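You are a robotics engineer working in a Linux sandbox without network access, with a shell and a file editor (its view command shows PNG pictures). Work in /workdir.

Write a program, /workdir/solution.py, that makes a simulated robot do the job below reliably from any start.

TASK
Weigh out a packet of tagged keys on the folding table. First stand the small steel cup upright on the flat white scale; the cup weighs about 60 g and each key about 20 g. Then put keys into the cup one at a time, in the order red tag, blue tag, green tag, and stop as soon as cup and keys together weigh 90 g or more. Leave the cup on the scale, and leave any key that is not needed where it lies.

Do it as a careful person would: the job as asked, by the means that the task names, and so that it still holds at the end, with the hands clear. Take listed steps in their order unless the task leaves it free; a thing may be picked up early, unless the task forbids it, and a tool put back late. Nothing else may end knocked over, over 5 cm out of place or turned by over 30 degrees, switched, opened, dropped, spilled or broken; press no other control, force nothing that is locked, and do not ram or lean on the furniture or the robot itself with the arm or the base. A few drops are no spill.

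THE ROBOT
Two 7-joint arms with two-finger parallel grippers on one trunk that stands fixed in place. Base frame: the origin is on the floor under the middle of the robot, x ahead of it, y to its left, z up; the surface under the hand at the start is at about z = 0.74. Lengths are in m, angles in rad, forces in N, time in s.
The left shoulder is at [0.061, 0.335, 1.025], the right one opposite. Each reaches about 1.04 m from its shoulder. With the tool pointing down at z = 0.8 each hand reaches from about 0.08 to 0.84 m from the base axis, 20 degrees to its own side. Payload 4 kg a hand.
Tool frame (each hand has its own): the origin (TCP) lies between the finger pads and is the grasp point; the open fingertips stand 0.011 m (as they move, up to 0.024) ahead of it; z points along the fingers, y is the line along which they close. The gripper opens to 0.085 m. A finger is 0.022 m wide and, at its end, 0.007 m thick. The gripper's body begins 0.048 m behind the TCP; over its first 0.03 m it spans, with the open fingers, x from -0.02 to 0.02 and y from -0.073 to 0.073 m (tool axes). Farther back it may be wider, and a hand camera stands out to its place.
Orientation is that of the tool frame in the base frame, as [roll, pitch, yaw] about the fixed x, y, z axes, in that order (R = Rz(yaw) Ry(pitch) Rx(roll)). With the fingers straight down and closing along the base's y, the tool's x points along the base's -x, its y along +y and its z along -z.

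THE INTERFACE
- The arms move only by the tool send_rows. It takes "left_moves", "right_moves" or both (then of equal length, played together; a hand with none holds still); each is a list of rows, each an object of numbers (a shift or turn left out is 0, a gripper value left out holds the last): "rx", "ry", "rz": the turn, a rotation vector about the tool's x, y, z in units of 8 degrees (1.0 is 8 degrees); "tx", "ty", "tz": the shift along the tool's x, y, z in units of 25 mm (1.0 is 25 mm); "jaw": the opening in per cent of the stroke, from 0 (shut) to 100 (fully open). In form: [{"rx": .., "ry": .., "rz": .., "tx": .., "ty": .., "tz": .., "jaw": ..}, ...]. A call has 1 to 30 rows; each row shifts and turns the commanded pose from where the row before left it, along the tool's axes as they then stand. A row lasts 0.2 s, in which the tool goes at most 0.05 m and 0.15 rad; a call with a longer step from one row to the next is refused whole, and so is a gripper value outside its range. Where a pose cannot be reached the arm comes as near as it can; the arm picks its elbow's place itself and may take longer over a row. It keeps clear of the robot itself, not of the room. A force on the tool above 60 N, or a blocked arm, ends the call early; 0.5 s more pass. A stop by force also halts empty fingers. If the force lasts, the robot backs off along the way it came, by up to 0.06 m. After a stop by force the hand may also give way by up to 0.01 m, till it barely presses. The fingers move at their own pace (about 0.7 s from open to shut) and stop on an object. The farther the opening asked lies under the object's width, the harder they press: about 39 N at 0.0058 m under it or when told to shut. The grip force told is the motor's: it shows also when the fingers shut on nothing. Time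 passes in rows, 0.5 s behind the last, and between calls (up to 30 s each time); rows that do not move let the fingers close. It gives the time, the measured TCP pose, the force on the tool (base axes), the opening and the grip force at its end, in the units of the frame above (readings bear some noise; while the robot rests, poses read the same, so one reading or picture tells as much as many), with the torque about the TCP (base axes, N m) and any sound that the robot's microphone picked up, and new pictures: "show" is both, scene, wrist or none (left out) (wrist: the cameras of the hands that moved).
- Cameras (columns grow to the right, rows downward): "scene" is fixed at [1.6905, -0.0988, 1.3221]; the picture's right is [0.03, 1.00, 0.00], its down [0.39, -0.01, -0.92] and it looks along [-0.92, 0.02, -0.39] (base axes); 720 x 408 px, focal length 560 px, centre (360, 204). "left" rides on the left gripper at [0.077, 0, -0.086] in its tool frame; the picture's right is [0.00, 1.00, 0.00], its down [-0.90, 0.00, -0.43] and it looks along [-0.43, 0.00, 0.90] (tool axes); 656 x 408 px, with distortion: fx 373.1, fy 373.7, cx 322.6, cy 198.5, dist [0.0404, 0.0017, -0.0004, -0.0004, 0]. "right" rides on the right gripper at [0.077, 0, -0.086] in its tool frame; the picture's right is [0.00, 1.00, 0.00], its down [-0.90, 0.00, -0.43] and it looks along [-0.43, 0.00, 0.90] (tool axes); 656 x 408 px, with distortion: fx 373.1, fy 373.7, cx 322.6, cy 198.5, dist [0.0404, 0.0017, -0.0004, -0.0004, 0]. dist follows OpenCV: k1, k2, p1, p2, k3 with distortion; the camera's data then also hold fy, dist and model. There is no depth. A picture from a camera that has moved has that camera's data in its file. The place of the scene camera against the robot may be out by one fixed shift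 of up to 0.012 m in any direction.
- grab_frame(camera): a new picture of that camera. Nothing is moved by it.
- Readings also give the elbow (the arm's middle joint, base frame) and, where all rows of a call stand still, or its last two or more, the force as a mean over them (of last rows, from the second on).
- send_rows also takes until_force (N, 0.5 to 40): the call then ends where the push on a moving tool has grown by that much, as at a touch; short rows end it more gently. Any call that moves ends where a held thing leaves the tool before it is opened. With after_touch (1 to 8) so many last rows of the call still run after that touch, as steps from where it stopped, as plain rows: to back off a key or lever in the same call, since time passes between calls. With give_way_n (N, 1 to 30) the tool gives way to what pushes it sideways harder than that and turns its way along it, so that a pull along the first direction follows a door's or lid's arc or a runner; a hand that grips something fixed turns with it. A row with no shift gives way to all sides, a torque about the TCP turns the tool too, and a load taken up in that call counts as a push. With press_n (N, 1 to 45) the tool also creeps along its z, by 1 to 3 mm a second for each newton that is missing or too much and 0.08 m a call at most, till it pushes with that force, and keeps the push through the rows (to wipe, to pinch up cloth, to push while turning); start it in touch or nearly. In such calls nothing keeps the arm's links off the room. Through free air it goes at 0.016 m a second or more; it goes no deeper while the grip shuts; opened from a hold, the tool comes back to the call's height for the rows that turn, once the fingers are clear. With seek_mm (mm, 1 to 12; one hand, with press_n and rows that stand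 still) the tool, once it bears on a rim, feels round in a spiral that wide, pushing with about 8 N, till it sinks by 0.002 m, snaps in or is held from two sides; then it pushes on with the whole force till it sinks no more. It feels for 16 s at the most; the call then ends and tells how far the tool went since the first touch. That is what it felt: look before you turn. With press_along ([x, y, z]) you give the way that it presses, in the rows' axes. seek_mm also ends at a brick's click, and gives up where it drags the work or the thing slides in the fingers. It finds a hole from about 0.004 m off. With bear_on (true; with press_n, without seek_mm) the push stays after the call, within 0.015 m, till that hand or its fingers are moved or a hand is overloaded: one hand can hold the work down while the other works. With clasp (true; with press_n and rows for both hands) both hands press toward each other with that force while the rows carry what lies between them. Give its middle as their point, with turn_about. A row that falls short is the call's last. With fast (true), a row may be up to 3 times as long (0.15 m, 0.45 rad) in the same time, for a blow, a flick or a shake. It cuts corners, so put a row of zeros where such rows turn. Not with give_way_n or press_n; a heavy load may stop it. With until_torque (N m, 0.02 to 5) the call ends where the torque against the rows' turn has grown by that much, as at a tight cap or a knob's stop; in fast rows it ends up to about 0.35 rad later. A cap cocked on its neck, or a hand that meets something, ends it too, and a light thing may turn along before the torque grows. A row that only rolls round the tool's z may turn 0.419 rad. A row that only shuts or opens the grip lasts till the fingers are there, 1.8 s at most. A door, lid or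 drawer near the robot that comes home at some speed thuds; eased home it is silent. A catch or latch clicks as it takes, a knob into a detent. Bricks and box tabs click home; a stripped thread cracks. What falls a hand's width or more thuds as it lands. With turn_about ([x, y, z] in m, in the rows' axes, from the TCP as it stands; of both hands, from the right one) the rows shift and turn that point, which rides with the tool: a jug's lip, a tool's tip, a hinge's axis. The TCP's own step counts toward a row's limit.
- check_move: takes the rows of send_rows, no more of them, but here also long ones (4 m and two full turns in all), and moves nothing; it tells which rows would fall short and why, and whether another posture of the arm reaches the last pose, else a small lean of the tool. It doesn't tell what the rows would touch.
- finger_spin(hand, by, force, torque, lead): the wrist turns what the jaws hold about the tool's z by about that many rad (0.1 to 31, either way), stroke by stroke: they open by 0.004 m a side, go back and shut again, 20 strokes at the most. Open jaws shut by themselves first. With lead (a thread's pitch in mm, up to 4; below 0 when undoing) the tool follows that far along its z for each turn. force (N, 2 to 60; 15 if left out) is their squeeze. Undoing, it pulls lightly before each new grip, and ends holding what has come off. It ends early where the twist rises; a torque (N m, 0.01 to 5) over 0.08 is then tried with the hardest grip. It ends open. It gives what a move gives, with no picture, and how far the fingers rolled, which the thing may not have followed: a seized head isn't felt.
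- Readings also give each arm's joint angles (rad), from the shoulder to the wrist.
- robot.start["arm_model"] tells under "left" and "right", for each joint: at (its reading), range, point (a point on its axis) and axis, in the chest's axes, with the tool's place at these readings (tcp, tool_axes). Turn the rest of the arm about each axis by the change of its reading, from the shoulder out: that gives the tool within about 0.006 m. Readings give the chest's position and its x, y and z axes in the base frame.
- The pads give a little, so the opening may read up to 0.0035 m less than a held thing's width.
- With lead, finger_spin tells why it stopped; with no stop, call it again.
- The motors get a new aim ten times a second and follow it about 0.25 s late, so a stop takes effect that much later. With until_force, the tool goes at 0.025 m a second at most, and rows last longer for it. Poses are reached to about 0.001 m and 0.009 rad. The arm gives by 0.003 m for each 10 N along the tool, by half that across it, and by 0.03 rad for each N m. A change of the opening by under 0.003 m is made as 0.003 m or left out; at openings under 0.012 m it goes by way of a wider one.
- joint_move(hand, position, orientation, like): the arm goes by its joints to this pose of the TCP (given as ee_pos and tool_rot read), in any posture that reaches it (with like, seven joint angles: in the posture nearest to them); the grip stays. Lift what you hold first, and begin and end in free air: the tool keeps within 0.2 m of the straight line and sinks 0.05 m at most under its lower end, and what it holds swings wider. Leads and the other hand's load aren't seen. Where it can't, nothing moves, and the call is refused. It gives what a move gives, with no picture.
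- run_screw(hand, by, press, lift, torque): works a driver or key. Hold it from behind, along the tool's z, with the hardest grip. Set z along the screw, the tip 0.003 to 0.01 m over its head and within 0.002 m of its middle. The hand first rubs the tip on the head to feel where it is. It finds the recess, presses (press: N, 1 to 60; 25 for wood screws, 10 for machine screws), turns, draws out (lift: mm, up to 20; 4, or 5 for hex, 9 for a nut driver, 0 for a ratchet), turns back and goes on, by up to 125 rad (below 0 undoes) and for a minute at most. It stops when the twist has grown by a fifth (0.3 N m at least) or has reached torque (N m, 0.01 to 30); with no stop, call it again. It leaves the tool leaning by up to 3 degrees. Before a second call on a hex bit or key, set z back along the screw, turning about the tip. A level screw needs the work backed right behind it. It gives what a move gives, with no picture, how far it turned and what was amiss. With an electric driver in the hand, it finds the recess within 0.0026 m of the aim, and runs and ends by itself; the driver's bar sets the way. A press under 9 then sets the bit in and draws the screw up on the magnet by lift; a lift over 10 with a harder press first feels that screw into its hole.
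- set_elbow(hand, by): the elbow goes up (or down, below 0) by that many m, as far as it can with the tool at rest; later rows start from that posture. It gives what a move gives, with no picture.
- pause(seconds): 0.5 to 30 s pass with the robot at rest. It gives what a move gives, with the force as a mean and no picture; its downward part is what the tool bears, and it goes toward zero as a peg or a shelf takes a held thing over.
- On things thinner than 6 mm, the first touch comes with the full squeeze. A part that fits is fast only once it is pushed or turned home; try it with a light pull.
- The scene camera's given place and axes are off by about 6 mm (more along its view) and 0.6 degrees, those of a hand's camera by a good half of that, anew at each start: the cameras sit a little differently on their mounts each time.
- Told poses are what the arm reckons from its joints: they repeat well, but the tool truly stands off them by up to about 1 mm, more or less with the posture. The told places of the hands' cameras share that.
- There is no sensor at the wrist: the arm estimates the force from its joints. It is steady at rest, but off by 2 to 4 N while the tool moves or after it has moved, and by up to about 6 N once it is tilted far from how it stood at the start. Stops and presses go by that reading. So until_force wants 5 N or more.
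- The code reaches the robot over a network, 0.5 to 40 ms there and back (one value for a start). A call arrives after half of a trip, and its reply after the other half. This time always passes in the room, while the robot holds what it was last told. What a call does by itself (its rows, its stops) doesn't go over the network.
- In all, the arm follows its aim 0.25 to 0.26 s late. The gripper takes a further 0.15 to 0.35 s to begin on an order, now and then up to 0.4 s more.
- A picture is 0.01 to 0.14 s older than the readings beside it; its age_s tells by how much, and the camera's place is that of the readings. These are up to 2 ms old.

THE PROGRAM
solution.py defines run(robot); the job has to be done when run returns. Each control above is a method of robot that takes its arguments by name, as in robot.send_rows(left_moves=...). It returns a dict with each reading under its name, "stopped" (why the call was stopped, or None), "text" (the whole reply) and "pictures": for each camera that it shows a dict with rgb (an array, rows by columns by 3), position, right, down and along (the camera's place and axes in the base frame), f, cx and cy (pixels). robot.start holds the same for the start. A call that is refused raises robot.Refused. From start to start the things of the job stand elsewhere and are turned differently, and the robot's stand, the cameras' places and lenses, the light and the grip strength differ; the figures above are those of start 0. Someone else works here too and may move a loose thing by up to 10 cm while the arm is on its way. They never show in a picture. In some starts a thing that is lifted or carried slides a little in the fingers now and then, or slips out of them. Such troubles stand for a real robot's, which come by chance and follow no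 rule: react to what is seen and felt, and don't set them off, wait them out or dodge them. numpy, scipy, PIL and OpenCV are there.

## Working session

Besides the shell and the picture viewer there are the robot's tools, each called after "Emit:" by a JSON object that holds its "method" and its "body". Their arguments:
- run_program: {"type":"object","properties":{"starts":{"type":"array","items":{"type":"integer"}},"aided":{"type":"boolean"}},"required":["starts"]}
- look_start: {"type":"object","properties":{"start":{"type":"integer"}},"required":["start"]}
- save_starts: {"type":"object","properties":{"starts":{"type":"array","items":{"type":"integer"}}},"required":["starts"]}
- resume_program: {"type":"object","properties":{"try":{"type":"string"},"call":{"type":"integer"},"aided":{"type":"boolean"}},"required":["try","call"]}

Start 0 reads:
time: 0.0
left_ee_pos: [0.4488, 0.0997, 1.0568]
left_tool_rot: [-3.142, 0.0, -3.142]
left_ft_force: [0.0, 0.0, 0.0]
left_torque: [0.0, 0.0, 0.0]
left_finger_gap: 0.0851
left_gripper_force: 0.0
left_joint angles: [0.244, 0.379, -0.429, 1.389, 0.157, 1.407, 2.468]
left_elbow: [0.21, 0.2989, 1.4169]
right_ee_pos: [0.4229, -0.1804, 1.0703]
right_tool_rot: [3.142, 0.0, 3.14]
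right_ft_force: [0.0, 0.0, 0.0]
right_torque: [0.0, 0.0, 0.0]
right_finger_gap: 0.0851
right_gripper_force: 0.0
right_joint angles: [-0.323, 0.335, -0.984, 1.532, 0.281, 1.424, 2.464]
right_elbow: [0.1841, -0.3801, 1.4239]
chest position: [-0.0, 0.0, 1.0248]
chest axes: [[1.0, 0.0, 0.0], [0.0, 1.0, 0.0], [0.0, 0.0, 1.0]]
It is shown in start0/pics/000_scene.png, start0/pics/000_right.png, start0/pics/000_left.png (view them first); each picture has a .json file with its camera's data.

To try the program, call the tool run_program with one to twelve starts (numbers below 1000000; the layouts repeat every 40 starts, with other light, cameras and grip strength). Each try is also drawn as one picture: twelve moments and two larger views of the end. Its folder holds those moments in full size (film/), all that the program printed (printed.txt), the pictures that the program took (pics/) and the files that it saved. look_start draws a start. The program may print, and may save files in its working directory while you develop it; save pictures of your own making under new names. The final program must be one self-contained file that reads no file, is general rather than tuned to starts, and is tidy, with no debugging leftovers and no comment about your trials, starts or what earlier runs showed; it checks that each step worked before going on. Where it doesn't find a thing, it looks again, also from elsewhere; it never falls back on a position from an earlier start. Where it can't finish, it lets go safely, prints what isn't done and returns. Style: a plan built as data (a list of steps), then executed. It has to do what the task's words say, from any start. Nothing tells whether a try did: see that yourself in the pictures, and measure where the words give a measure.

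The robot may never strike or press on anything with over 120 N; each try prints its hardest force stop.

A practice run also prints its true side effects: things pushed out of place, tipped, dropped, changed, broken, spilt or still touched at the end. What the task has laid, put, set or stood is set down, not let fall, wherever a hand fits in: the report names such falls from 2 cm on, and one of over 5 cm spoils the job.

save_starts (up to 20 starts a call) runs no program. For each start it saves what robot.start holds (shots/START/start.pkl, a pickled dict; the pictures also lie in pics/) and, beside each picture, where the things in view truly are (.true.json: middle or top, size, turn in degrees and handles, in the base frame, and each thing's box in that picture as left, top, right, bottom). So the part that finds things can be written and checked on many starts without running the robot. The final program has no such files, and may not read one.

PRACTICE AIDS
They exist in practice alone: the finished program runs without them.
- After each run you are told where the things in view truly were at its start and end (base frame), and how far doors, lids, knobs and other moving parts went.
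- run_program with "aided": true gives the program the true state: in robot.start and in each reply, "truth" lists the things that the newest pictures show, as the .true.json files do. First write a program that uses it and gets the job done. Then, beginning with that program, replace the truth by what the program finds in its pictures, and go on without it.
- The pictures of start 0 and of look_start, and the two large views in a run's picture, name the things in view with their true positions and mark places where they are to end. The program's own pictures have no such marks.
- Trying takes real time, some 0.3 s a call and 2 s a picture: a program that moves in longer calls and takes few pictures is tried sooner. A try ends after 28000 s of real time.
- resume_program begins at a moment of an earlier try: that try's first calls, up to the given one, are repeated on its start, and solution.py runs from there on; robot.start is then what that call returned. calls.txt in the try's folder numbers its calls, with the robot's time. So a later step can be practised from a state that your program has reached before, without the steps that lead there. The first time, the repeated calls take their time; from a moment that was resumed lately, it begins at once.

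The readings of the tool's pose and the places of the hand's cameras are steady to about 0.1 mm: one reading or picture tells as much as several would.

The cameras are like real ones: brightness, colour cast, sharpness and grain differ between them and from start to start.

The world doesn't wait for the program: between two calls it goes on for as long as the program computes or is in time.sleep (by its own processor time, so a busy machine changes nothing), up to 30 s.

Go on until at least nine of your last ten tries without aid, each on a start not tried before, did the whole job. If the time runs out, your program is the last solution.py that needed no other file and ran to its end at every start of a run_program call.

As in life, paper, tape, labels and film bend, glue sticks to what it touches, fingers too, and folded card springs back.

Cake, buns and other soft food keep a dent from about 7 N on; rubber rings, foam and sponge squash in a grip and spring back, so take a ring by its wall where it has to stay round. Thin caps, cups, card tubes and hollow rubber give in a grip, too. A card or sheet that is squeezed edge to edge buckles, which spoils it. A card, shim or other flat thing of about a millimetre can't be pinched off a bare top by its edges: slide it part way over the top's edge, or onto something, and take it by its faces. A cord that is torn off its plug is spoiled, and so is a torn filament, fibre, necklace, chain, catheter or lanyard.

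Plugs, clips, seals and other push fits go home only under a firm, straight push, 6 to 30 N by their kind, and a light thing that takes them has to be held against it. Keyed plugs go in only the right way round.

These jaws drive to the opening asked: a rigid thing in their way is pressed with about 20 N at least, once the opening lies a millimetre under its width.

```bash
cd /workdir && ls -laR . | head -50 && cat start0/pics/*.json; nproc; free -g; python3 -c "import cv2, scipy, numpy; print(cv2.__version__, scipy.__version__, numpy.__version__)"; pip list 2>/dev/null
```

```text
.:
total 16
drwxr-xr-x  4 agent agent 4096 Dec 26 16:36 .
drwxr-xr-x 22 root  root  4096 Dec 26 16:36 ..
drwxr-xr-x  2 agent agent 4096 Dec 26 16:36 pics
drwxr-xr-x  3 agent agent 4096 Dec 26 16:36 start0

./pics:
total 8
drwxr-xr-x 2 agent agent 4096 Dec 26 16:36 .
drwxr-xr-x 4 agent agent 4096 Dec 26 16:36 ..

./start0:
total 12
drwxr-xr-x 3 agent agent 4096 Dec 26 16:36 .
drwxr-xr-x 4 agent agent 4096 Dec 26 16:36 ..
drwxr-xr-x 2 agent agent 4096 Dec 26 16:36 pics

./start0/pics:
total 1152
drwxr-xr-x 2 agent agent   4096 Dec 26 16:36 .
drwxr-xr-x 3 agent agent   4096 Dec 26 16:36 ..
-rw-r--r-- 1 agent agent    276 Jan  1  1970 000_left.json
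-rw-r--r-- 1 agent agent 374323 Jan  1  1970 000_left.png
-rw-r--r-- 1 agent agent    277 Jan  1  1970 000_right.json
-rw-r--r-- 1 agent agent 345194 Jan  1  1970 000_right.png
-rw-r--r-- 1 agent agent    198 Jan  1  1970 000_scene.json
-rw-r--r-- 1 agent agent 433897 Jan  1  1970 000_scene.png
{"position": [0.3719, 0.0999, 1.1434], "right": [-0.0009, 1.0, -0.0008], "down": [0.9023, 0.0011, 0.4311], "along": [0.4311, -0.0003, -0.9023], "f": 373.1, "cx": 322.6, "cy": 198.5, "fy": 373.7, "dist": [0.0404, 0.0017, -0.0004, -0.0004, 0], "model": "radial", "age_s": 0.115}{"position": [0.3464, -0.1809, 1.1562], "right": [0.0004, 1.0, -0.0004], "down": [0.9022, -0.0001, 0.4313], "along": [0.4313, -0.0006, -0.9022], "f": 373.1, "cx": 322.6, "cy": 198.5, "fy": 373.7, "dist": [0.0404, 0.0017, -0.0004, -0.0004, 0], "model": "radial", "age_s": 0.117}{"position": [1.6905, -0.0988, 1.3221], "right": [0.0269, 0.9996, 0.0], "down": [0.3938, -0.0106, -0.9191], "along": [-0.9188, 0.0247, -0.3939], "f": 560.5, "cx": 360.0, "cy": 204.0, "age_s": 0.139}2
               total        used        free      shared  buff/cache   available
Mem:               3           0           3           0           0           3
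Swap:              0           0           0
4.12.0 1.16.1 2.3.5
```

View /workdir/start0/pics/000_scene.png

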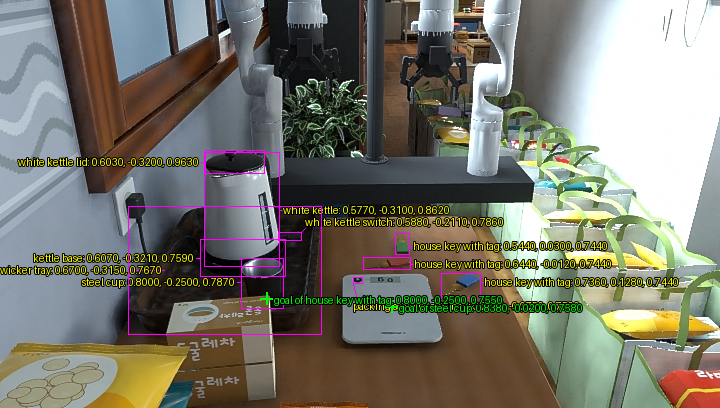

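View /workdir/start0/pics/000_right.png

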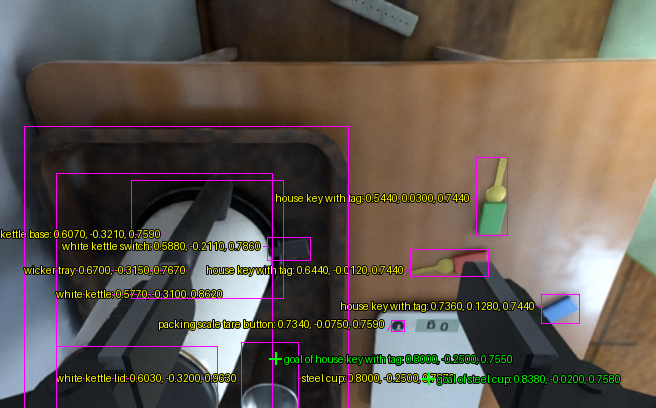

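View /workdir/start0/pics/000_left.png

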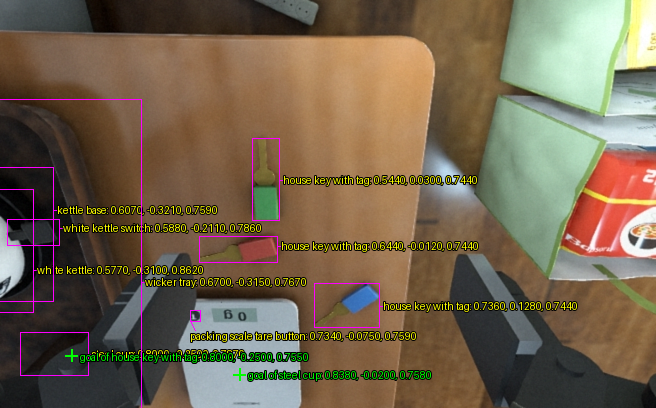

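Emit:
{"method": "save_starts", "body": {"starts": [0,1,2,3,4,5,6,7,8,9,10,11,12,13,14,15,16,17,18,19]}}

```text
shots/0: start.pkl, pics/000_scene.true.json, pics/000_right.true.json, pics/000_left.true.json
shots/1: start.pkl, pics/000_scene.true.json, pics/000_right.true.json, pics/000_left.true.json
shots/2: start.pkl, pics/000_scene.true.json, pics/000_right.true.json, pics/000_left.true.json
shots/3: start.pkl, pics/000_scene.true.json, pics/000_right.true.json, pics/000_left.true.json
shots/4: start.pkl, pics/000_scene.true.json, pics/000_right.true.json, pics/000_left.true.json
shots/5: start.pkl, pics/000_scene.true.json, pics/000_right.true.json, pics/000_left.true.json
shots/6: start.pkl, pics/000_scene.true.json, pics/000_right.true.json, pics/000_left.true.json
shots/7: start.pkl, pics/000_scene.true.json, pics/000_right.true.json, pics/000_left.true.json
shots/8: start.pkl, pics/000_scene.true.json, pics/000_right.true.json, pics/000_left.true.json
shots/9: start.pkl, pics/000_scene.true.json, pics/000_right.true.json, pics/000_left.true.json
shots/10: start.pkl, pics/000_scene.true.json, pics/000_right.true.json, pics/000_left.true.json
shots/11: start.pkl, pics/000_scene.true.json, pics/000_right.true.json, pics/000_left.true.json
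shots/12: start.pkl, pics/000_scene.true.json, pics/000_right.true.json, pics/000_left.true.json
shots/13: start.pkl, pics/000_scene.true.json, pics/000_right.true.json, pics/000_left.true.json
shots/14: start.pkl, pics/000_scene.true.json, pics/000_right.true.json, pics/000_left.true.json
shots/15: start.pkl, pics/000_scene.true.json, pics/000_right.true.json, pics/000_left.true.json
shots/16: start.pkl, pics/000_scene.true.json, pics/000_right.true.json, pics/000_left.true.json
shots/17: start.pkl, pics/000_scene.true.json, pics/000_right.true.json, pics/000_left.true.json
shots/18: start.pkl, pics/000_scene.true.json, pics/000_right.true.json, pics/000_left.true.json
shots/19: start.pkl, pics/000_scene.true.json, pics/000_right.true.json, pics/000_left.true.json
```

```bash
cd /workdir && ls -R shots/0; cat shots/0/pics/000_scene.true.json; python3 -c "
import pickle
d=pickle.load(open('shots/0/start.pkl','rb'))
for k,v in d.items():
    if k=='pictures':
        for c,p in v.items(): print(c,{a:(b if a!='rgb' else b.shape) for a,b in p.items()})
    else: print(k,repr(v))
"
```

```text
shots/0:
pics
start.pkl

shots/0/pics:
000_left.json
000_left.png
000_left.true.json
000_right.json
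000_right.png
000_right.true.json
000_scene.json
000_scene.png
000_scene.true.json
{"time_s": 0.0, "things": [{"name": "steel cup", "centre": [0.8, -0.25, 0.787], "size": [0.074, 0.072, 0.078], "yaw": -90.0, "tilt": 0, "foot_top_z": [0.748, 0.826], "box": [241, 258, 283, 308]}, {"name": "packing scale pan", "top": [0.838, -0.02, 0.758], "size": [0.146, 0.14], "yaw": -90.0}, {"name": "house key with tag", "centre": [0.644, -0.012, 0.744], "size": [0.028, 0.102, 0.008], "yaw": 14.0, "tilt": 0, "foot_top_z": [0.74, 0.748], "box": [363, 257, 410, 269]}, {"name": "house key with tag", "centre": [0.736, 0.128, 0.744], "size": [0.028, 0.102, 0.008], "yaw": 40.0, "tilt": 0, "foot_top_z": [0.74, 0.748], "box": [441, 273, 480, 297]}, {"name": "white kettle lid", "centre": [0.603, -0.32, 0.963], "handles": [[0.619, -0.326, 0.986]], "moves": "turns", "axis": [-0.34, -0.94, 0.0], "pivot": [0.549, -0.3, 0.963], "now": -0.0, "shut_open": [0.0, 82.0], "box": [205, 150, 264, 173]}, {"name": "white kettle", "centre": [0.577, -0.31, 0.862], "size": [0.219, 0.156, 0.196], "yaw": 160.0, "tilt": 0, "foot_top_z": [0.764, 0.96], "handles": [[0.489, -0.278, 0.877]], "box": [204, 152, 279, 266]}, {"name": "white kettle switch", "centre": [0.588, -0.211, 0.786], "handles": [[0.587, -0.206, 0.79]], "moves": "turns", "axis": [-0.99, -0.17, 0.0], "pivot": [0.594, -0.25, 0.786], "now": 0.0, "shut_open": [0.0, 14.0], "box": [278, 232, 301, 240]}, {"name": "house key with tag", "centre": [0.544, 0.03, 0.744], "size": [0.028, 0.102, 0.008], "yaw": -90.0, "tilt": 0, "foot_top_z": [0.74, 0.748], "box": [395, 233, 409, 254]}, {"name": "kettle base", "centre": [0.607, -0.321, 0.759], "size": [0.179, 0.179, 0.023], "yaw": 160.0, "tilt": 0, "foot_top_z": [0.748, 0.771], "box": [200, 239, 285, 276]}, {"name": "wicker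 tray", "centre": [0.67, -0.315, 0.767], "size": [0.31, 0.44, 0.055], "yaw": -90.0, "tilt": 0, "foot_top_z": [0.74, 0.795], "box": [128, 206, 321, 334]}, {"name": "packing scale tare button", "centre": [0.734, -0.075, 0.759], "handles": [[0.734, -0.075, 0.761]], "moves": "slides", "axis": [0.0, 0.0, -1.0], "now": -0.0, "shut_open": [0.0, 0.002], "box": [353, 277, 362, 283]}]}stopped None
text 'time: 0.0\nleft_ee_pos: [0.4488, 0.0997, 1.0568]\nleft_tool_rot: [-3.142, 0.0, -3.142]\nleft_ft_force: [0.0, 0.0, 0.0]\nleft_torque: [0.0, 0.0, 0.0]\nleft_finger_gap: 0.0851\nleft_gripper_force: 0.0\nleft_joint angles: [0.244, 0.379, -0.429, 1.389, 0.157, 1.407, 2.468]\nleft_elbow: [0.21, 0.2989, 1.4169]\nright_ee_pos: [0.4229, -0.1804, 1.0703]\nright_tool_rot: [3.142, 0.0, 3.14]\nright_ft_force: [0.0, 0.0, 0.0]\nright_torque: [0.0, 0.0, 0.0]\nright_finger_gap: 0.0851\nright_gripper_force: 0.0\nright_joint angles: [-0.323, 0.335, -0.984, 1.532, 0.281, 1.424, 2.464]\nright_elbow: [0.1841, -0.3801, 1.4239]\nchest position: [-0.0, 0.0, 1.0248]\nchest axes: [[1.0, 0.0, 0.0], [0.0, 1.0, 0.0], [0.0, 0.0, 1.0]]'
time 0.0
left_ee_pos [0.4488, 0.0997, 1.0568]
left_tool_rot [-3.142, 0.0, -3.142]
left_ft_force [0.0, 0.0, 0.0]
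left_torque [0.0, 0.0, 0.0]
left_finger_gap 0.0851
left_gripper_force 0.0
left_joint angles [0.244, 0.379, -0.429, 1.389, 0.157, 1.407, 2.468]
left_elbow [0.21, 0.2989, 1.4169]
right_ee_pos [0.4229, -0.1804, 1.0703]
right_tool_rot [3.142, 0.0, 3.14]
right_ft_force [0.0, 0.0, 0.0]
right_torque [0.0, 0.0, 0.0]
right_finger_gap 0.0851
right_gripper_force 0.0
right_joint angles [-0.323, 0.335, -0.984, 1.532, 0.281, 1.424, 2.464]
right_elbow [0.1841, -0.3801, 1.4239]
chest position [-0.0, 0.0, 1.0248]
chest axes [[1.0, 0.0, 0.0], [0.0, 1.0, 0.0], [0.0, 0.0, 1.0]]
scene {'position': array([ 1.6905, -0.0988,  1.3221]), 'right': array([0.0269, 0.9996, 0.    ]), 'down': array([ 0.3938, -0.0106, -0.9191]), 'along': array([-0.9188,  0.0247, -0.3939]), 'f': 560.5, 'cx': 360.0, 'cy': 204.0, 'age_s': 0.139, 'rgb': (408, 720, 3)}
right {'position': array([ 0.3464, -0.1809,  1.1562]), 'right': array([ 4.e-04,  1.e+00, -4.e-04]), 'down': array([ 9.022e-01, -1.000e-04,  4.313e-01]), 'along': array([ 4.313e-01, -6.000e-04, -9.022e-01]), 'f': 373.1, 'cx': 322.6, 'cy': 198.5, 'fy': 373.7, 'dist': array([ 0.0404,  0.0017, -0.0004, -0.0004,  0.    ]), 'model': 'radial', 'age_s': 0.117, 'rgb': (408, 656, 3)}
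left {'position': array([0.3719, 0.0999, 1.1434]), 'right': array([-9.e-04,  1.e+00, -8.e-04]), 'down': array([0.9023, 0.0011, 0.4311]), 'along': array([ 4.311e-01, -3.000e-04, -9.023e-01]), 'f': 373.1, 'cx': 322.6, 'cy': 198.5, 'fy': 373.7, 'dist': array([ 0.0404,  0.0017, -0.0004, -0.0004,  0.    ]), 'model': 'radial', 'age_s': 0.115, 'rgb': (408, 656, 3)}
arm_model {'left': {'at': [0.24522, 0.37961, -0.42935, 1.38876, 0.15708, 1.40691, 2.46842], 'range': [[-3.05433, 3.05433], [-2.19911, 2.19911], [-3.05433, 3.05433], [0.03491, 2.53073], [-3.05433, 3.05433], [-2.04204, 2.04204], [-3.05433, 3.05433]], 'point': [[0.06, 0.33, -0.1284], [0.0613, 0.3352, 0.0], [0.1385, 0.3225, 0.1954], [0.2103, 0.2985, 0.3918], [0.3673, 0.1653, 0.3588], [0.4489, 0.1, 0.3415], [0.4488, 0.0999, 0.174]], 'axis': [[0.0, 0.0, -1.0], [0.2427, 0.9701, 0.0], [0.3594, -0.0899, 0.9288], [0.5958, 0.7882, -0.1542], [0.7714, -0.615, -0.1632], [0.6234, 0.7819, 0.0001], [0.0, 0.0001, -1.0]], 'slides': [False, False, False, False, False, False, False], 'tcp': [0.4488, 0.0999, 0.032], 'tool_axes': [[-1.0, -0.0002, 0.0], [-0.0002, 1.0, 0.0001], [0.0, 0.0001, -1.0]]}, 'right': {'at': [-0.32358, 0.33563, -0.98367, 1.53205, 0.281, 1.42367, 2.4651], 'range': [[-3.05433, 3.05433], [-2.19911, 2.19911], [-3.05433, 3.05433], [0.03491, 2.53073], [-3.05433, 3.05433], [-2.04204, 2.04204], [-3.05433, 3.05433]], 'point': [[0.06, -0.33, -0.1284], [0.0583, -0.3351, 0.0], [0.122, -0.3632, 0.1986], [0.1841, -0.3803, 0.399], [0.3414, -0.2464, 0.3704], [0.423, -0.1808, 0.355], [0.4231, -0.1806, 0.1875]], 'axis': [[0.0, 0.0, 1.0], [0.318, 0.9481, 0.0], [-0.3123, 0.1047, -0.9442], [-0.5691, 0.7752, 0.2743], [-0.7722, -0.6185, 0.1457], [-0.6252, 0.7805, -0.0001], [-0.0007, -0.0004, 1.0]], 'slides': [False, False, False, False, False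, False, False], 'tcp': [0.4231, -0.1805, 0.0455], 'tool_axes': [[-1.0, 0.0011, -0.0007], [0.0011, 1.0, 0.0004], [0.0007, 0.0004, -1.0]]}}
```

Emit:
{"method": "save_starts", "body": {"starts": [20,21,22,23,24,25,26,27,28,29,30,31,32,33,34,35,36,37,38,39]}}

```text
shots/20: start.pkl, pics/000_scene.true.json, pics/000_right.true.json, pics/000_left.true.json
shots/21: start.pkl, pics/000_scene.true.json, pics/000_right.true.json, pics/000_left.true.json
shots/22: start.pkl, pics/000_scene.true.json, pics/000_right.true.json, pics/000_left.true.json
shots/23: start.pkl, pics/000_scene.true.json, pics/000_right.true.json, pics/000_left.true.json
shots/24: start.pkl, pics/000_scene.true.json, pics/000_right.true.json, pics/000_left.true.json
shots/25: start.pkl, pics/000_scene.true.json, pics/000_right.true.json, pics/000_left.true.json
shots/26: start.pkl, pics/000_scene.true.json, pics/000_right.true.json, pics/000_left.true.json
shots/27: start.pkl, pics/000_scene.true.json, pics/000_right.true.json, pics/000_left.true.json
shots/28: start.pkl, pics/000_scene.true.json, pics/000_right.true.json, pics/000_left.true.json
shots/29: start.pkl, pics/000_scene.true.json, pics/000_right.true.json, pics/000_left.true.json
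shots/30: start.pkl, pics/000_scene.true.json, pics/000_right.true.json, pics/000_left.true.json
shots/31: start.pkl, pics/000_scene.true.json, pics/000_right.true.json, pics/000_left.true.json
shots/32: start.pkl, pics/000_scene.true.json, pics/000_right.true.json, pics/000_left.true.json
shots/33: start.pkl, pics/000_scene.true.json, pics/000_right.true.json, pics/000_left.true.json
shots/34: start.pkl, pics/000_scene.true.json, pics/000_right.true.json, pics/000_left.true.json
shots/35: start.pkl, pics/000_scene.true.json, pics/000_right.true.json, pics/000_left.true.json
shots/36: start.pkl, pics/000_scene.true.json, pics/000_right.true.json, pics/000_left.true.json
shots/37: start.pkl, pics/000_scene.true.json, pics/000_right.true.json, pics/000_left.true.json
shots/38: start.pkl, pics/000_scene.true.json, pics/000_right.true.json, pics/000_left.true.json
shots/39: start.pkl, pics/000_scene.true.json, pics/000_right.true.json, pics/000_left.true.json
```

```bash
cd /workdir && mkdir -p dev view && cat > dev/summ.py <<'E'
import json,pickle,numpy as np
for s in range(40):
    th={}
    for c in ['scene','left','right']:
        for t in json.load(open(f'shots/{s}/pics/000_{c}.true.json'))['things']:
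            th[(t['name'],tuple(t.get('centre',t.get('top'))))]=t
    d=pickle.load(open(f'shots/{s}/start.pkl','rb'))
    print(s,'L',d['left_ee_pos'],'R',d['right_ee_pos'],d['chest position'],np.round(d['pictures']['scene']['position'],2))
    for k,t in sorted(th.items()):
        if k[0] in('white kettle lid','white kettle switch','kettle base'):continue
        print('    ',k[0],k[1],t.get('size'),t.get('yaw'),t.get('tilt'))
E
python3 dev/summ.py > view/summ.txt; head -150 view/summ.txt
python3 - <<'E'
import pickle,cv2,numpy as np
for part in range(4):
  for c in ['scene','left','right']:
    ims=[]
    for s in range(part*12,min(40,part*12+12)):
        d=pickle.load(open(f'/workdir/shots/{s}/start.pkl','rb'))
        im=cv2.resize(d['pictures'][c]['rgb'][:,:,::-1].copy(),(600,360),interpolation=cv2.INTER_AREA)
        cv2.putText(im,str(s),(5,25),0,0.9,(0,255,255),2); ims.append(im)
    while len(ims)<12: ims.append(np.zeros_like(ims[0]))
    cv2.imwrite(f'/workdir/view/m_{c}{part}.jpg',np.vstack([np.hstack(ims[i*3:i*3+3]) for i in range(4)]))
E
```

```text
0 L [0.4488, 0.0997, 1.0568] R [0.4229, -0.1804, 1.0703] [-0.0, 0.0, 1.0248] [ 1.69 -0.1   1.32]
     house key with tag (0.544, 0.03, 0.744) [0.028, 0.102, 0.008] -90.0 0
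     house key with tag (0.644, -0.012, 0.744) [0.028, 0.102, 0.008] 14.0 0
     house key with tag (0.736, 0.128, 0.744) [0.028, 0.102, 0.008] 40.0 0
     packing scale pan (0.838, -0.02, 0.758) [0.146, 0.14] -90.0 None
     packing scale tare button (0.734, -0.075, 0.759) None None None
     steel cup (0.8, -0.25, 0.787) [0.074, 0.072, 0.078] -90.0 0
     white kettle (0.577, -0.31, 0.862) [0.219, 0.156, 0.196] 160.0 0
     wicker tray (0.67, -0.315, 0.767) [0.31, 0.44, 0.055] -90.0 0
1 L [0.4573, 0.0477, 1.147] R [0.4376, -0.3225, 1.12] [-0.0001, -0.0002, 1.0249] [1.68 0.17 1.29]
     house key with tag (0.544, -0.07, 0.744) [0.028, 0.102, 0.008] -90.0 0
     house key with tag (0.614, -0.161, 0.744) [0.028, 0.102, 0.008] -103.0 0
     house key with tag (0.649, -0.061, 0.744) [0.028, 0.102, 0.008] 7.0 0
     kettle base plug (0.75, -0.588, 0.93) [0.036, 0.04, 0.043] 180.0 90
     packing scale pan (0.838, -0.12, 0.758) [0.146, 0.14] -90.0 None
     steel cup (0.8, -0.35, 0.787) [0.074, 0.072, 0.078] -90.0 0
     white kettle (0.577, -0.411, 0.862) [0.219, 0.156, 0.196] 160.0 0
     wicker tray (0.67, -0.415, 0.767) [0.31, 0.44, 0.055] -90.0 0
2 L [0.4448, 0.1177, 1.0961] R [0.5134, -0.3035, 1.0401] [0.0, 0.0, 1.0248] [1.42 0.58 1.33]
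     house key with tag (0.544, -0.02, 0.744) [0.028, 0.102, 0.008] -90.0 0
     house key with tag (0.591, 0.048, 0.744) [0.028, 0.102, 0.008] -56.0 0
     house key with tag (0.603, -0.108, 0.744) [0.028, 0.102, 0.008] 62.0 0
     kettle base cord (0.698, -0.498, 0.824) None None None
     kettle base plug (0.75, -0.538, 0.93) [0.036, 0.04, 0.043] -180.0 90
     packing scale pan (0.838, -0.07, 0.758) [0.146, 0.14] -90.0 None
     packing scale tare button (0.734, -0.125, 0.759) None None None
     steel cup (0.8, -0.3, 0.787) [0.074, 0.072, 0.078] -90.0 0
     white kettle (0.577, -0.36, 0.862) [0.219, 0.156, 0.196] 160.0 0
     wicker tray (0.67, -0.365, 0.767) [0.31, 0.44, 0.055] -90.0 0
3 L [0.4482, 0.1034, 1.0665] R [0.508, -0.3067, 1.054] [-0.0002, 0.0002, 1.025] [1.68 0.13 1.27]
     house key with tag (0.544, -0.02, 0.744) [0.028, 0.102, 0.008] -90.0 0
     house key with tag (0.599, -0.084, 0.744) [0.028, 0.102, 0.008] -114.0 0
     house key with tag (0.675, 0.093, 0.744) [0.028, 0.102, 0.008] 105.0 0
     kettle base cord (0.698, -0.499, 0.824) None None None
     kettle base plug (0.75, -0.538, 0.93) [0.036, 0.04, 0.043] 180.0 90
     packing scale pan (0.838, -0.07, 0.758) [0.146, 0.14] -90.0 None
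     packing scale tare button (0.734, -0.125, 0.759) None None None
     steel cup (0.8, -0.3, 0.787) [0.074, 0.072, 0.078] -90.0 0
     white kettle (0.577, -0.361, 0.862) [0.219, 0.156, 0.196] 160.0 0
     wicker tray (0.67, -0.365, 0.767) [0.31, 0.44, 0.055] -90.0 0
4 L [0.4322, 0.1569, 1.0926] R [0.4563, -0.2946, 1.0413] [0.0, 0.0001, 1.0248] [ 1.45 -0.2   1.12]
     house key with tag (0.594, 0.03, 0.744) [0.028, 0.102, 0.008] -90.0 0
     house key with tag (0.634, -0.063, 0.744) [0.028, 0.102, 0.008] -39.0 0
     house key with tag (0.671, 0.179, 0.744) [0.028, 0.102, 0.008] 51.0 0
     kettle base cord (0.748, -0.448, 0.824) None None None
     kettle base plug (0.8, -0.488, 0.93) [0.036, 0.04, 0.043] -180.0 90
     packing scale pan (0.888, -0.02, 0.758) [0.146, 0.14] -90.0 None
     steel cup (0.85, -0.25, 0.787) [0.074, 0.072, 0.078] -90.0 0
     white kettle (0.627, -0.31, 0.862) [0.219, 0.156, 0.196] 160.0 0
     wicker tray (0.72, -0.315, 0.767) [0.31, 0.44, 0.055] -90.0 0
5 L [0.4444, 0.119, 1.1035] R [0.4632, -0.2852, 1.0663] [-0.0, 0.0001, 1.025] [1.21 0.78 1.4 ]
     house key with tag (0.544, -0.02, 0.744) [0.028, 0.102, 0.008] -90.0 0
     house key with tag (0.657, -0.134, 0.744) [0.028, 0.102, 0.008] -7.0 0
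     house key with tag (0.749, 0.105, 0.744) [0.028, 0.102, 0.008] 157.0 0
     kettle base cord (0.698, -0.499, 0.824) None None None
     kettle base plug (0.75, -0.538, 0.93) [0.036, 0.04, 0.043] 180.0 90
     packing scale pan (0.838, -0.07, 0.758) [0.146, 0.14] -90.0 None
     packing scale tare button (0.734, -0.125, 0.759) None None None
     steel cup (0.8, -0.3, 0.787) [0.074, 0.072, 0.078] -90.0 0
     white kettle (0.577, -0.361, 0.862) [0.219, 0.156, 0.196] 160.0 0
     wicker tray (0.67, -0.365, 0.767) [0.31, 0.44, 0.055] -90.0 0
6 L [0.4442, 0.1174, 1.0902] R [0.446, -0.3117, 1.0742] [0.0, -0.0001, 1.0247] [ 1.65 -0.39  1.33]
     house key with tag (0.544, -0.02, 0.744) [0.028, 0.102, 0.008] -90.0 0
     house key with tag (0.621, -0.099, 0.744) [0.028, 0.102, 0.008] 14.0 0
     house key with tag (0.701, 0.121, 0.744) [0.028, 0.102, 0.008] -109.0 0
     kettle base cord (0.698, -0.499, 0.824) None None None
     kettle base plug (0.75, -0.538, 0.93) [0.036, 0.04, 0.043] 180.0 90
     packing scale pan (0.838, -0.07, 0.758) [0.146, 0.14] -90.0 None
     steel cup (0.8, -0.3, 0.787) [0.074, 0.072, 0.078] -90.0 0
     white kettle (0.577, -0.361, 0.862) [0.219, 0.156, 0.196] 160.0 0
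     wicker tray (0.67, -0.365, 0.767) [0.31, 0.44, 0.055] -90.0 0
7 L [0.451, 0.0893, 1.0991] R [0.4091, -0.2089, 1.1103] [-0.0001, 0.0001, 1.0249] [ 1.39 -0.29  1.19]
     house key with tag (0.594, -0.02, 0.744) [0.028, 0.102, 0.008] -90.0 0
     house key with tag (0.654, -0.089, 0.744) [0.028, 0.102, 0.008] -97.0 0
     house key with tag (0.752, 0.118, 0.744) [0.028, 0.102, 0.008] -61.0 0
     packing scale pan (0.888, -0.07, 0.758) [0.146, 0.14] -90.0 None
     steel cup (0.85, -0.3, 0.787) [0.074, 0.072, 0.078] -90.0 0
     white kettle (0.627, -0.361, 0.862) [0.219, 0.156, 0.196] 160.0 0
8 L [0.4364, 0.1464, 1.1364] R [0.399, -0.2296, 1.1075] [-0.0, 0.0001, 1.025] [ 1.4  -0.04  1.25]
     house key with tag (0.544, -0.02, 0.744) [0.028, 0.102, 0.008] -90.0 0
     house key with tag (0.664, -0.09, 0.744) [0.028, 0.102, 0.008] -90.0 0
     house key with tag (0.757, 0.127, 0.744) [0.028, 0.102, 0.008] -95.0 0
     packing scale pan (0.838, -0.07, 0.758) [0.146, 0.14] -90.0 None
     steel cup (0.8, -0.3, 0.787) [0.074, 0.072, 0.078] -90.0 0
     white kettle (0.577, -0.361, 0.862) [0.219, 0.156, 0.196] 160.0 0
9 L [0.4505, 0.0934, 1.1269] R [0.4451, -0.3125, 1.0645] [0.0, -0.0, 1.0248] [ 1.71 -0.04  1.32]
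     house key with tag (0.544, -0.02, 0.744) [0.028, 0.102, 0.008] -90.0 0
     house key with tag (0.642, -0.044, 0.744) [0.028, 0.102, 0.008] -161.0 0
     house key with tag (0.721, 0.129, 0.744) [0.028, 0.102, 0.008] -136.0 0
     kettle base cord (0.698, -0.499, 0.824) None None None
     kettle base plug (0.75, -0.538, 0.93) [0.036, 0.04, 0.043] 180.0 90
     packing scale pan (0.838, -0.07, 0.758) [0.146, 0.14] -90.0 None
     steel cup (0.8, -0.3, 0.787) [0.074, 0.072, 0.078] -90.0 0
     white kettle (0.577, -0.361, 0.862) [0.219, 0.156, 0.196] 160.0 0
     wicker tray (0.67, -0.365, 0.767) [0.31, 0.44, 0.055] -90.0 0
10 L [0.4489, 0.1002, 1.073] R [0.4597, -0.2899, 1.0987] [-0.0001, -0.0001, 1.0248] [ 1.41 -0.17  1.1 ]
     house key with tag (0.544, -0.02, 0.744) [0.028, 0.102, 0.008] -90.0 0
     house key with tag (0.662, -0.063, 0.744) [0.028, 0.102, 0.008] -17.0 0
     house key with tag (0.764, 0.101, 0.744) [0.028, 0.102, 0.008] 173.0 0
     kettle base cord (0.698, -0.499, 0.824) None None None
     kettle base plug (0.75, -0.538, 0.93) [0.036, 0.04, 0.043] 180.0 90
     packing scale pan (0.838, -0.07, 0.758) [0.146, 0.14] -90.0 None
     steel cup (0.8, -0.3, 0.787) [0.074, 0.072, 0.078] -90.0 0
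     white kettle (0.577, -0.361, 0.862) [0.219, 0.156, 0.196] 160.0 0
     wicker tray (0.67, -0.365, 0.767) [0.31, 0.44, 0.055] -90.0 0
11 L [0.4339, 0.1522, 1.1335] R [0.4452, -0.3111, 1.1222] [-0.0001, 0.0001, 1.0248] [ 1.35 -0.33  1.18]
     house key with tag (0.544, 0.03, 0.744) [0.028, 0.102, 0.008] -90.0 0
     house key with tag (0.587, 0.142, 0.744) [0.028, 0.102, 0.008] -20.0 0
     house key with tag (0.61, -0.071, 0.744) [0.028, 0.102, 0.008] -93.0 0
     kettle base cord (0.698, -0.449, 0.824) None None None
     kettle base plug (0.75, -0.488, 0.93) [0.036, 0.04, 0.043] 180.0 90
     packing scale pan (0.838, -0.02, 0.758) [0.146, 0.14] -90.0 None
     steel cup (0.8, -0.25, 0.787) [0.074, 0.072, 0.078] -90.0 0
     white kettle (0.577, -0.311, 0.862) [0.219, 0.156, 0.196] 160.0 0
     wicker tray (0.67, -0.315, 0.767) [0.31, 0.44, 0.055] -90.0 0
12 L [0.4496, 0.0936, 1.0771] R [0.4365, -0.3236, 1.1221] [0.0, 0.0, 1.0248] [ 1.46 -0.36  1.1 ]
     house key with tag (0.594, -0.02, 0.744) [0.028, 0.102, 0.008] -90.0 0
     house key with tag (0.7, -0.15, 0.744) [0.028, 0.102, 0.008] 43.0 0
     house key with tag (0.721, 0.109, 0.744) [0.028, 0.102, 0.008] 64.0 0
     packing scale pan (0.888, -0.07, 0.758) [0.146, 0.14] -90.0 None
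     steel cup (0.85, -0.3, 0.787) [0.074, 0.072, 0.078] -90.0 0
     white kettle (0.627, -0.36, 0.862) [0.219, 0.156, 0.196] 160.0 0
13 L [0.4485, 0.1019, 1.0433] R [0.4404, -0.3188, 1.0724] [-0.0001, -0.0001, 1.0248] [ 1.36 -0.12  1.07]
     house key with tag (0.494, -0.02, 0.744) [0.028, 0.102, 0.008] -90.0 0
     house key with tag (0.614, -0.09, 0.744) [0.028, 0.102, 0.008] -90.0 0
     house key with tag (0.701, 0.114, 0.744) [0.028, 0.102, 0.008] -79.0 0
     kettle base cord (0.648, -0.499, 0.824) None None None
     kettle base plug (0.7, -0.538, 0.93) [0.036, 0.04, 0.043] 180.0 90
     packing scale pan (0.788, -0.07, 0.758) [0.146, 0.14] -90.0 None
     packing scale tare button (0.684, -0.125, 0.759) None None None
     steel cup (0.75, -0.3, 0.787) [0.074, 0.072, 0.078] -90.0 0
     white kettle (0.527, -0.361, 0.862) [0.219, 0.156, 0.196] 160.0 0
     wicker tray (0.62, -0.365, 0.767) [0.31, 0.44, 0.055] -90.0 0
14 L [0.4449, 0.1161, 1.0632] R [0.4829, -0.4, 1.0498] [-0.0002, 0.0001, 1.0248] [ 1.34 -0.28  1.24]
     house key with tag (0.494, -0.02, 0.744) [0.028, 0.102, 0.008] -90.0 0
     house key with tag (0.6, -0.141, 0.744) [0.028, 0.102, 0.008] -20.0 0
     house key with tag (0.626, 0.117, 0.744) [0.028, 0.102, 0.008] 121.0 0
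     kettle base cord (0.648, -0.498, 0.824) None None None
     kettle base plug (0.7, -0.538, 0.93) [0.036, 0.04, 0.043] -180.0 90
     packing scale pan (0.788, -0.07, 0.758) [0.146, 0.14] -90.0 None
     packing scale tare button (0.684, -0.125, 0.759) None None None
     steel cup (0.75, -0.3, 0.787) [0.074, 0.072, 0.078] -90.0 0
     white kettle (0.527, -0.36, 0.862) [0.219, 0.156, 0.196] 160.0 0
     wicker tray (0.62, -0.365, 0.767) [0.31, 0.44, 0.055] -90.0 0
15 L [0.3558, 0.1212, 1.1461] R [0.4431, -0.3147, 1.0672] [0.0002, -0.0, 1.0247] [ 1.41 -0.37  1.1 ]
     house key with tag (0.656, -0.082, 0.744) [0.028, 0.102, 0.008] -20.0 0
     house key with tag (0.703, 0.084, 0.744) [0.028, 0.102, 0.008] -126.0 0
     kettle base cord (0.698, -0.499, 0.824) None None None
     kettle base plug (0.75, -0.538, 0.93) [0.036, 0.04, 0.043] 180.0 90
     packing scale pan (0.838, -0.07, 0.758) [0.146, 0.14] -90.0 None
```

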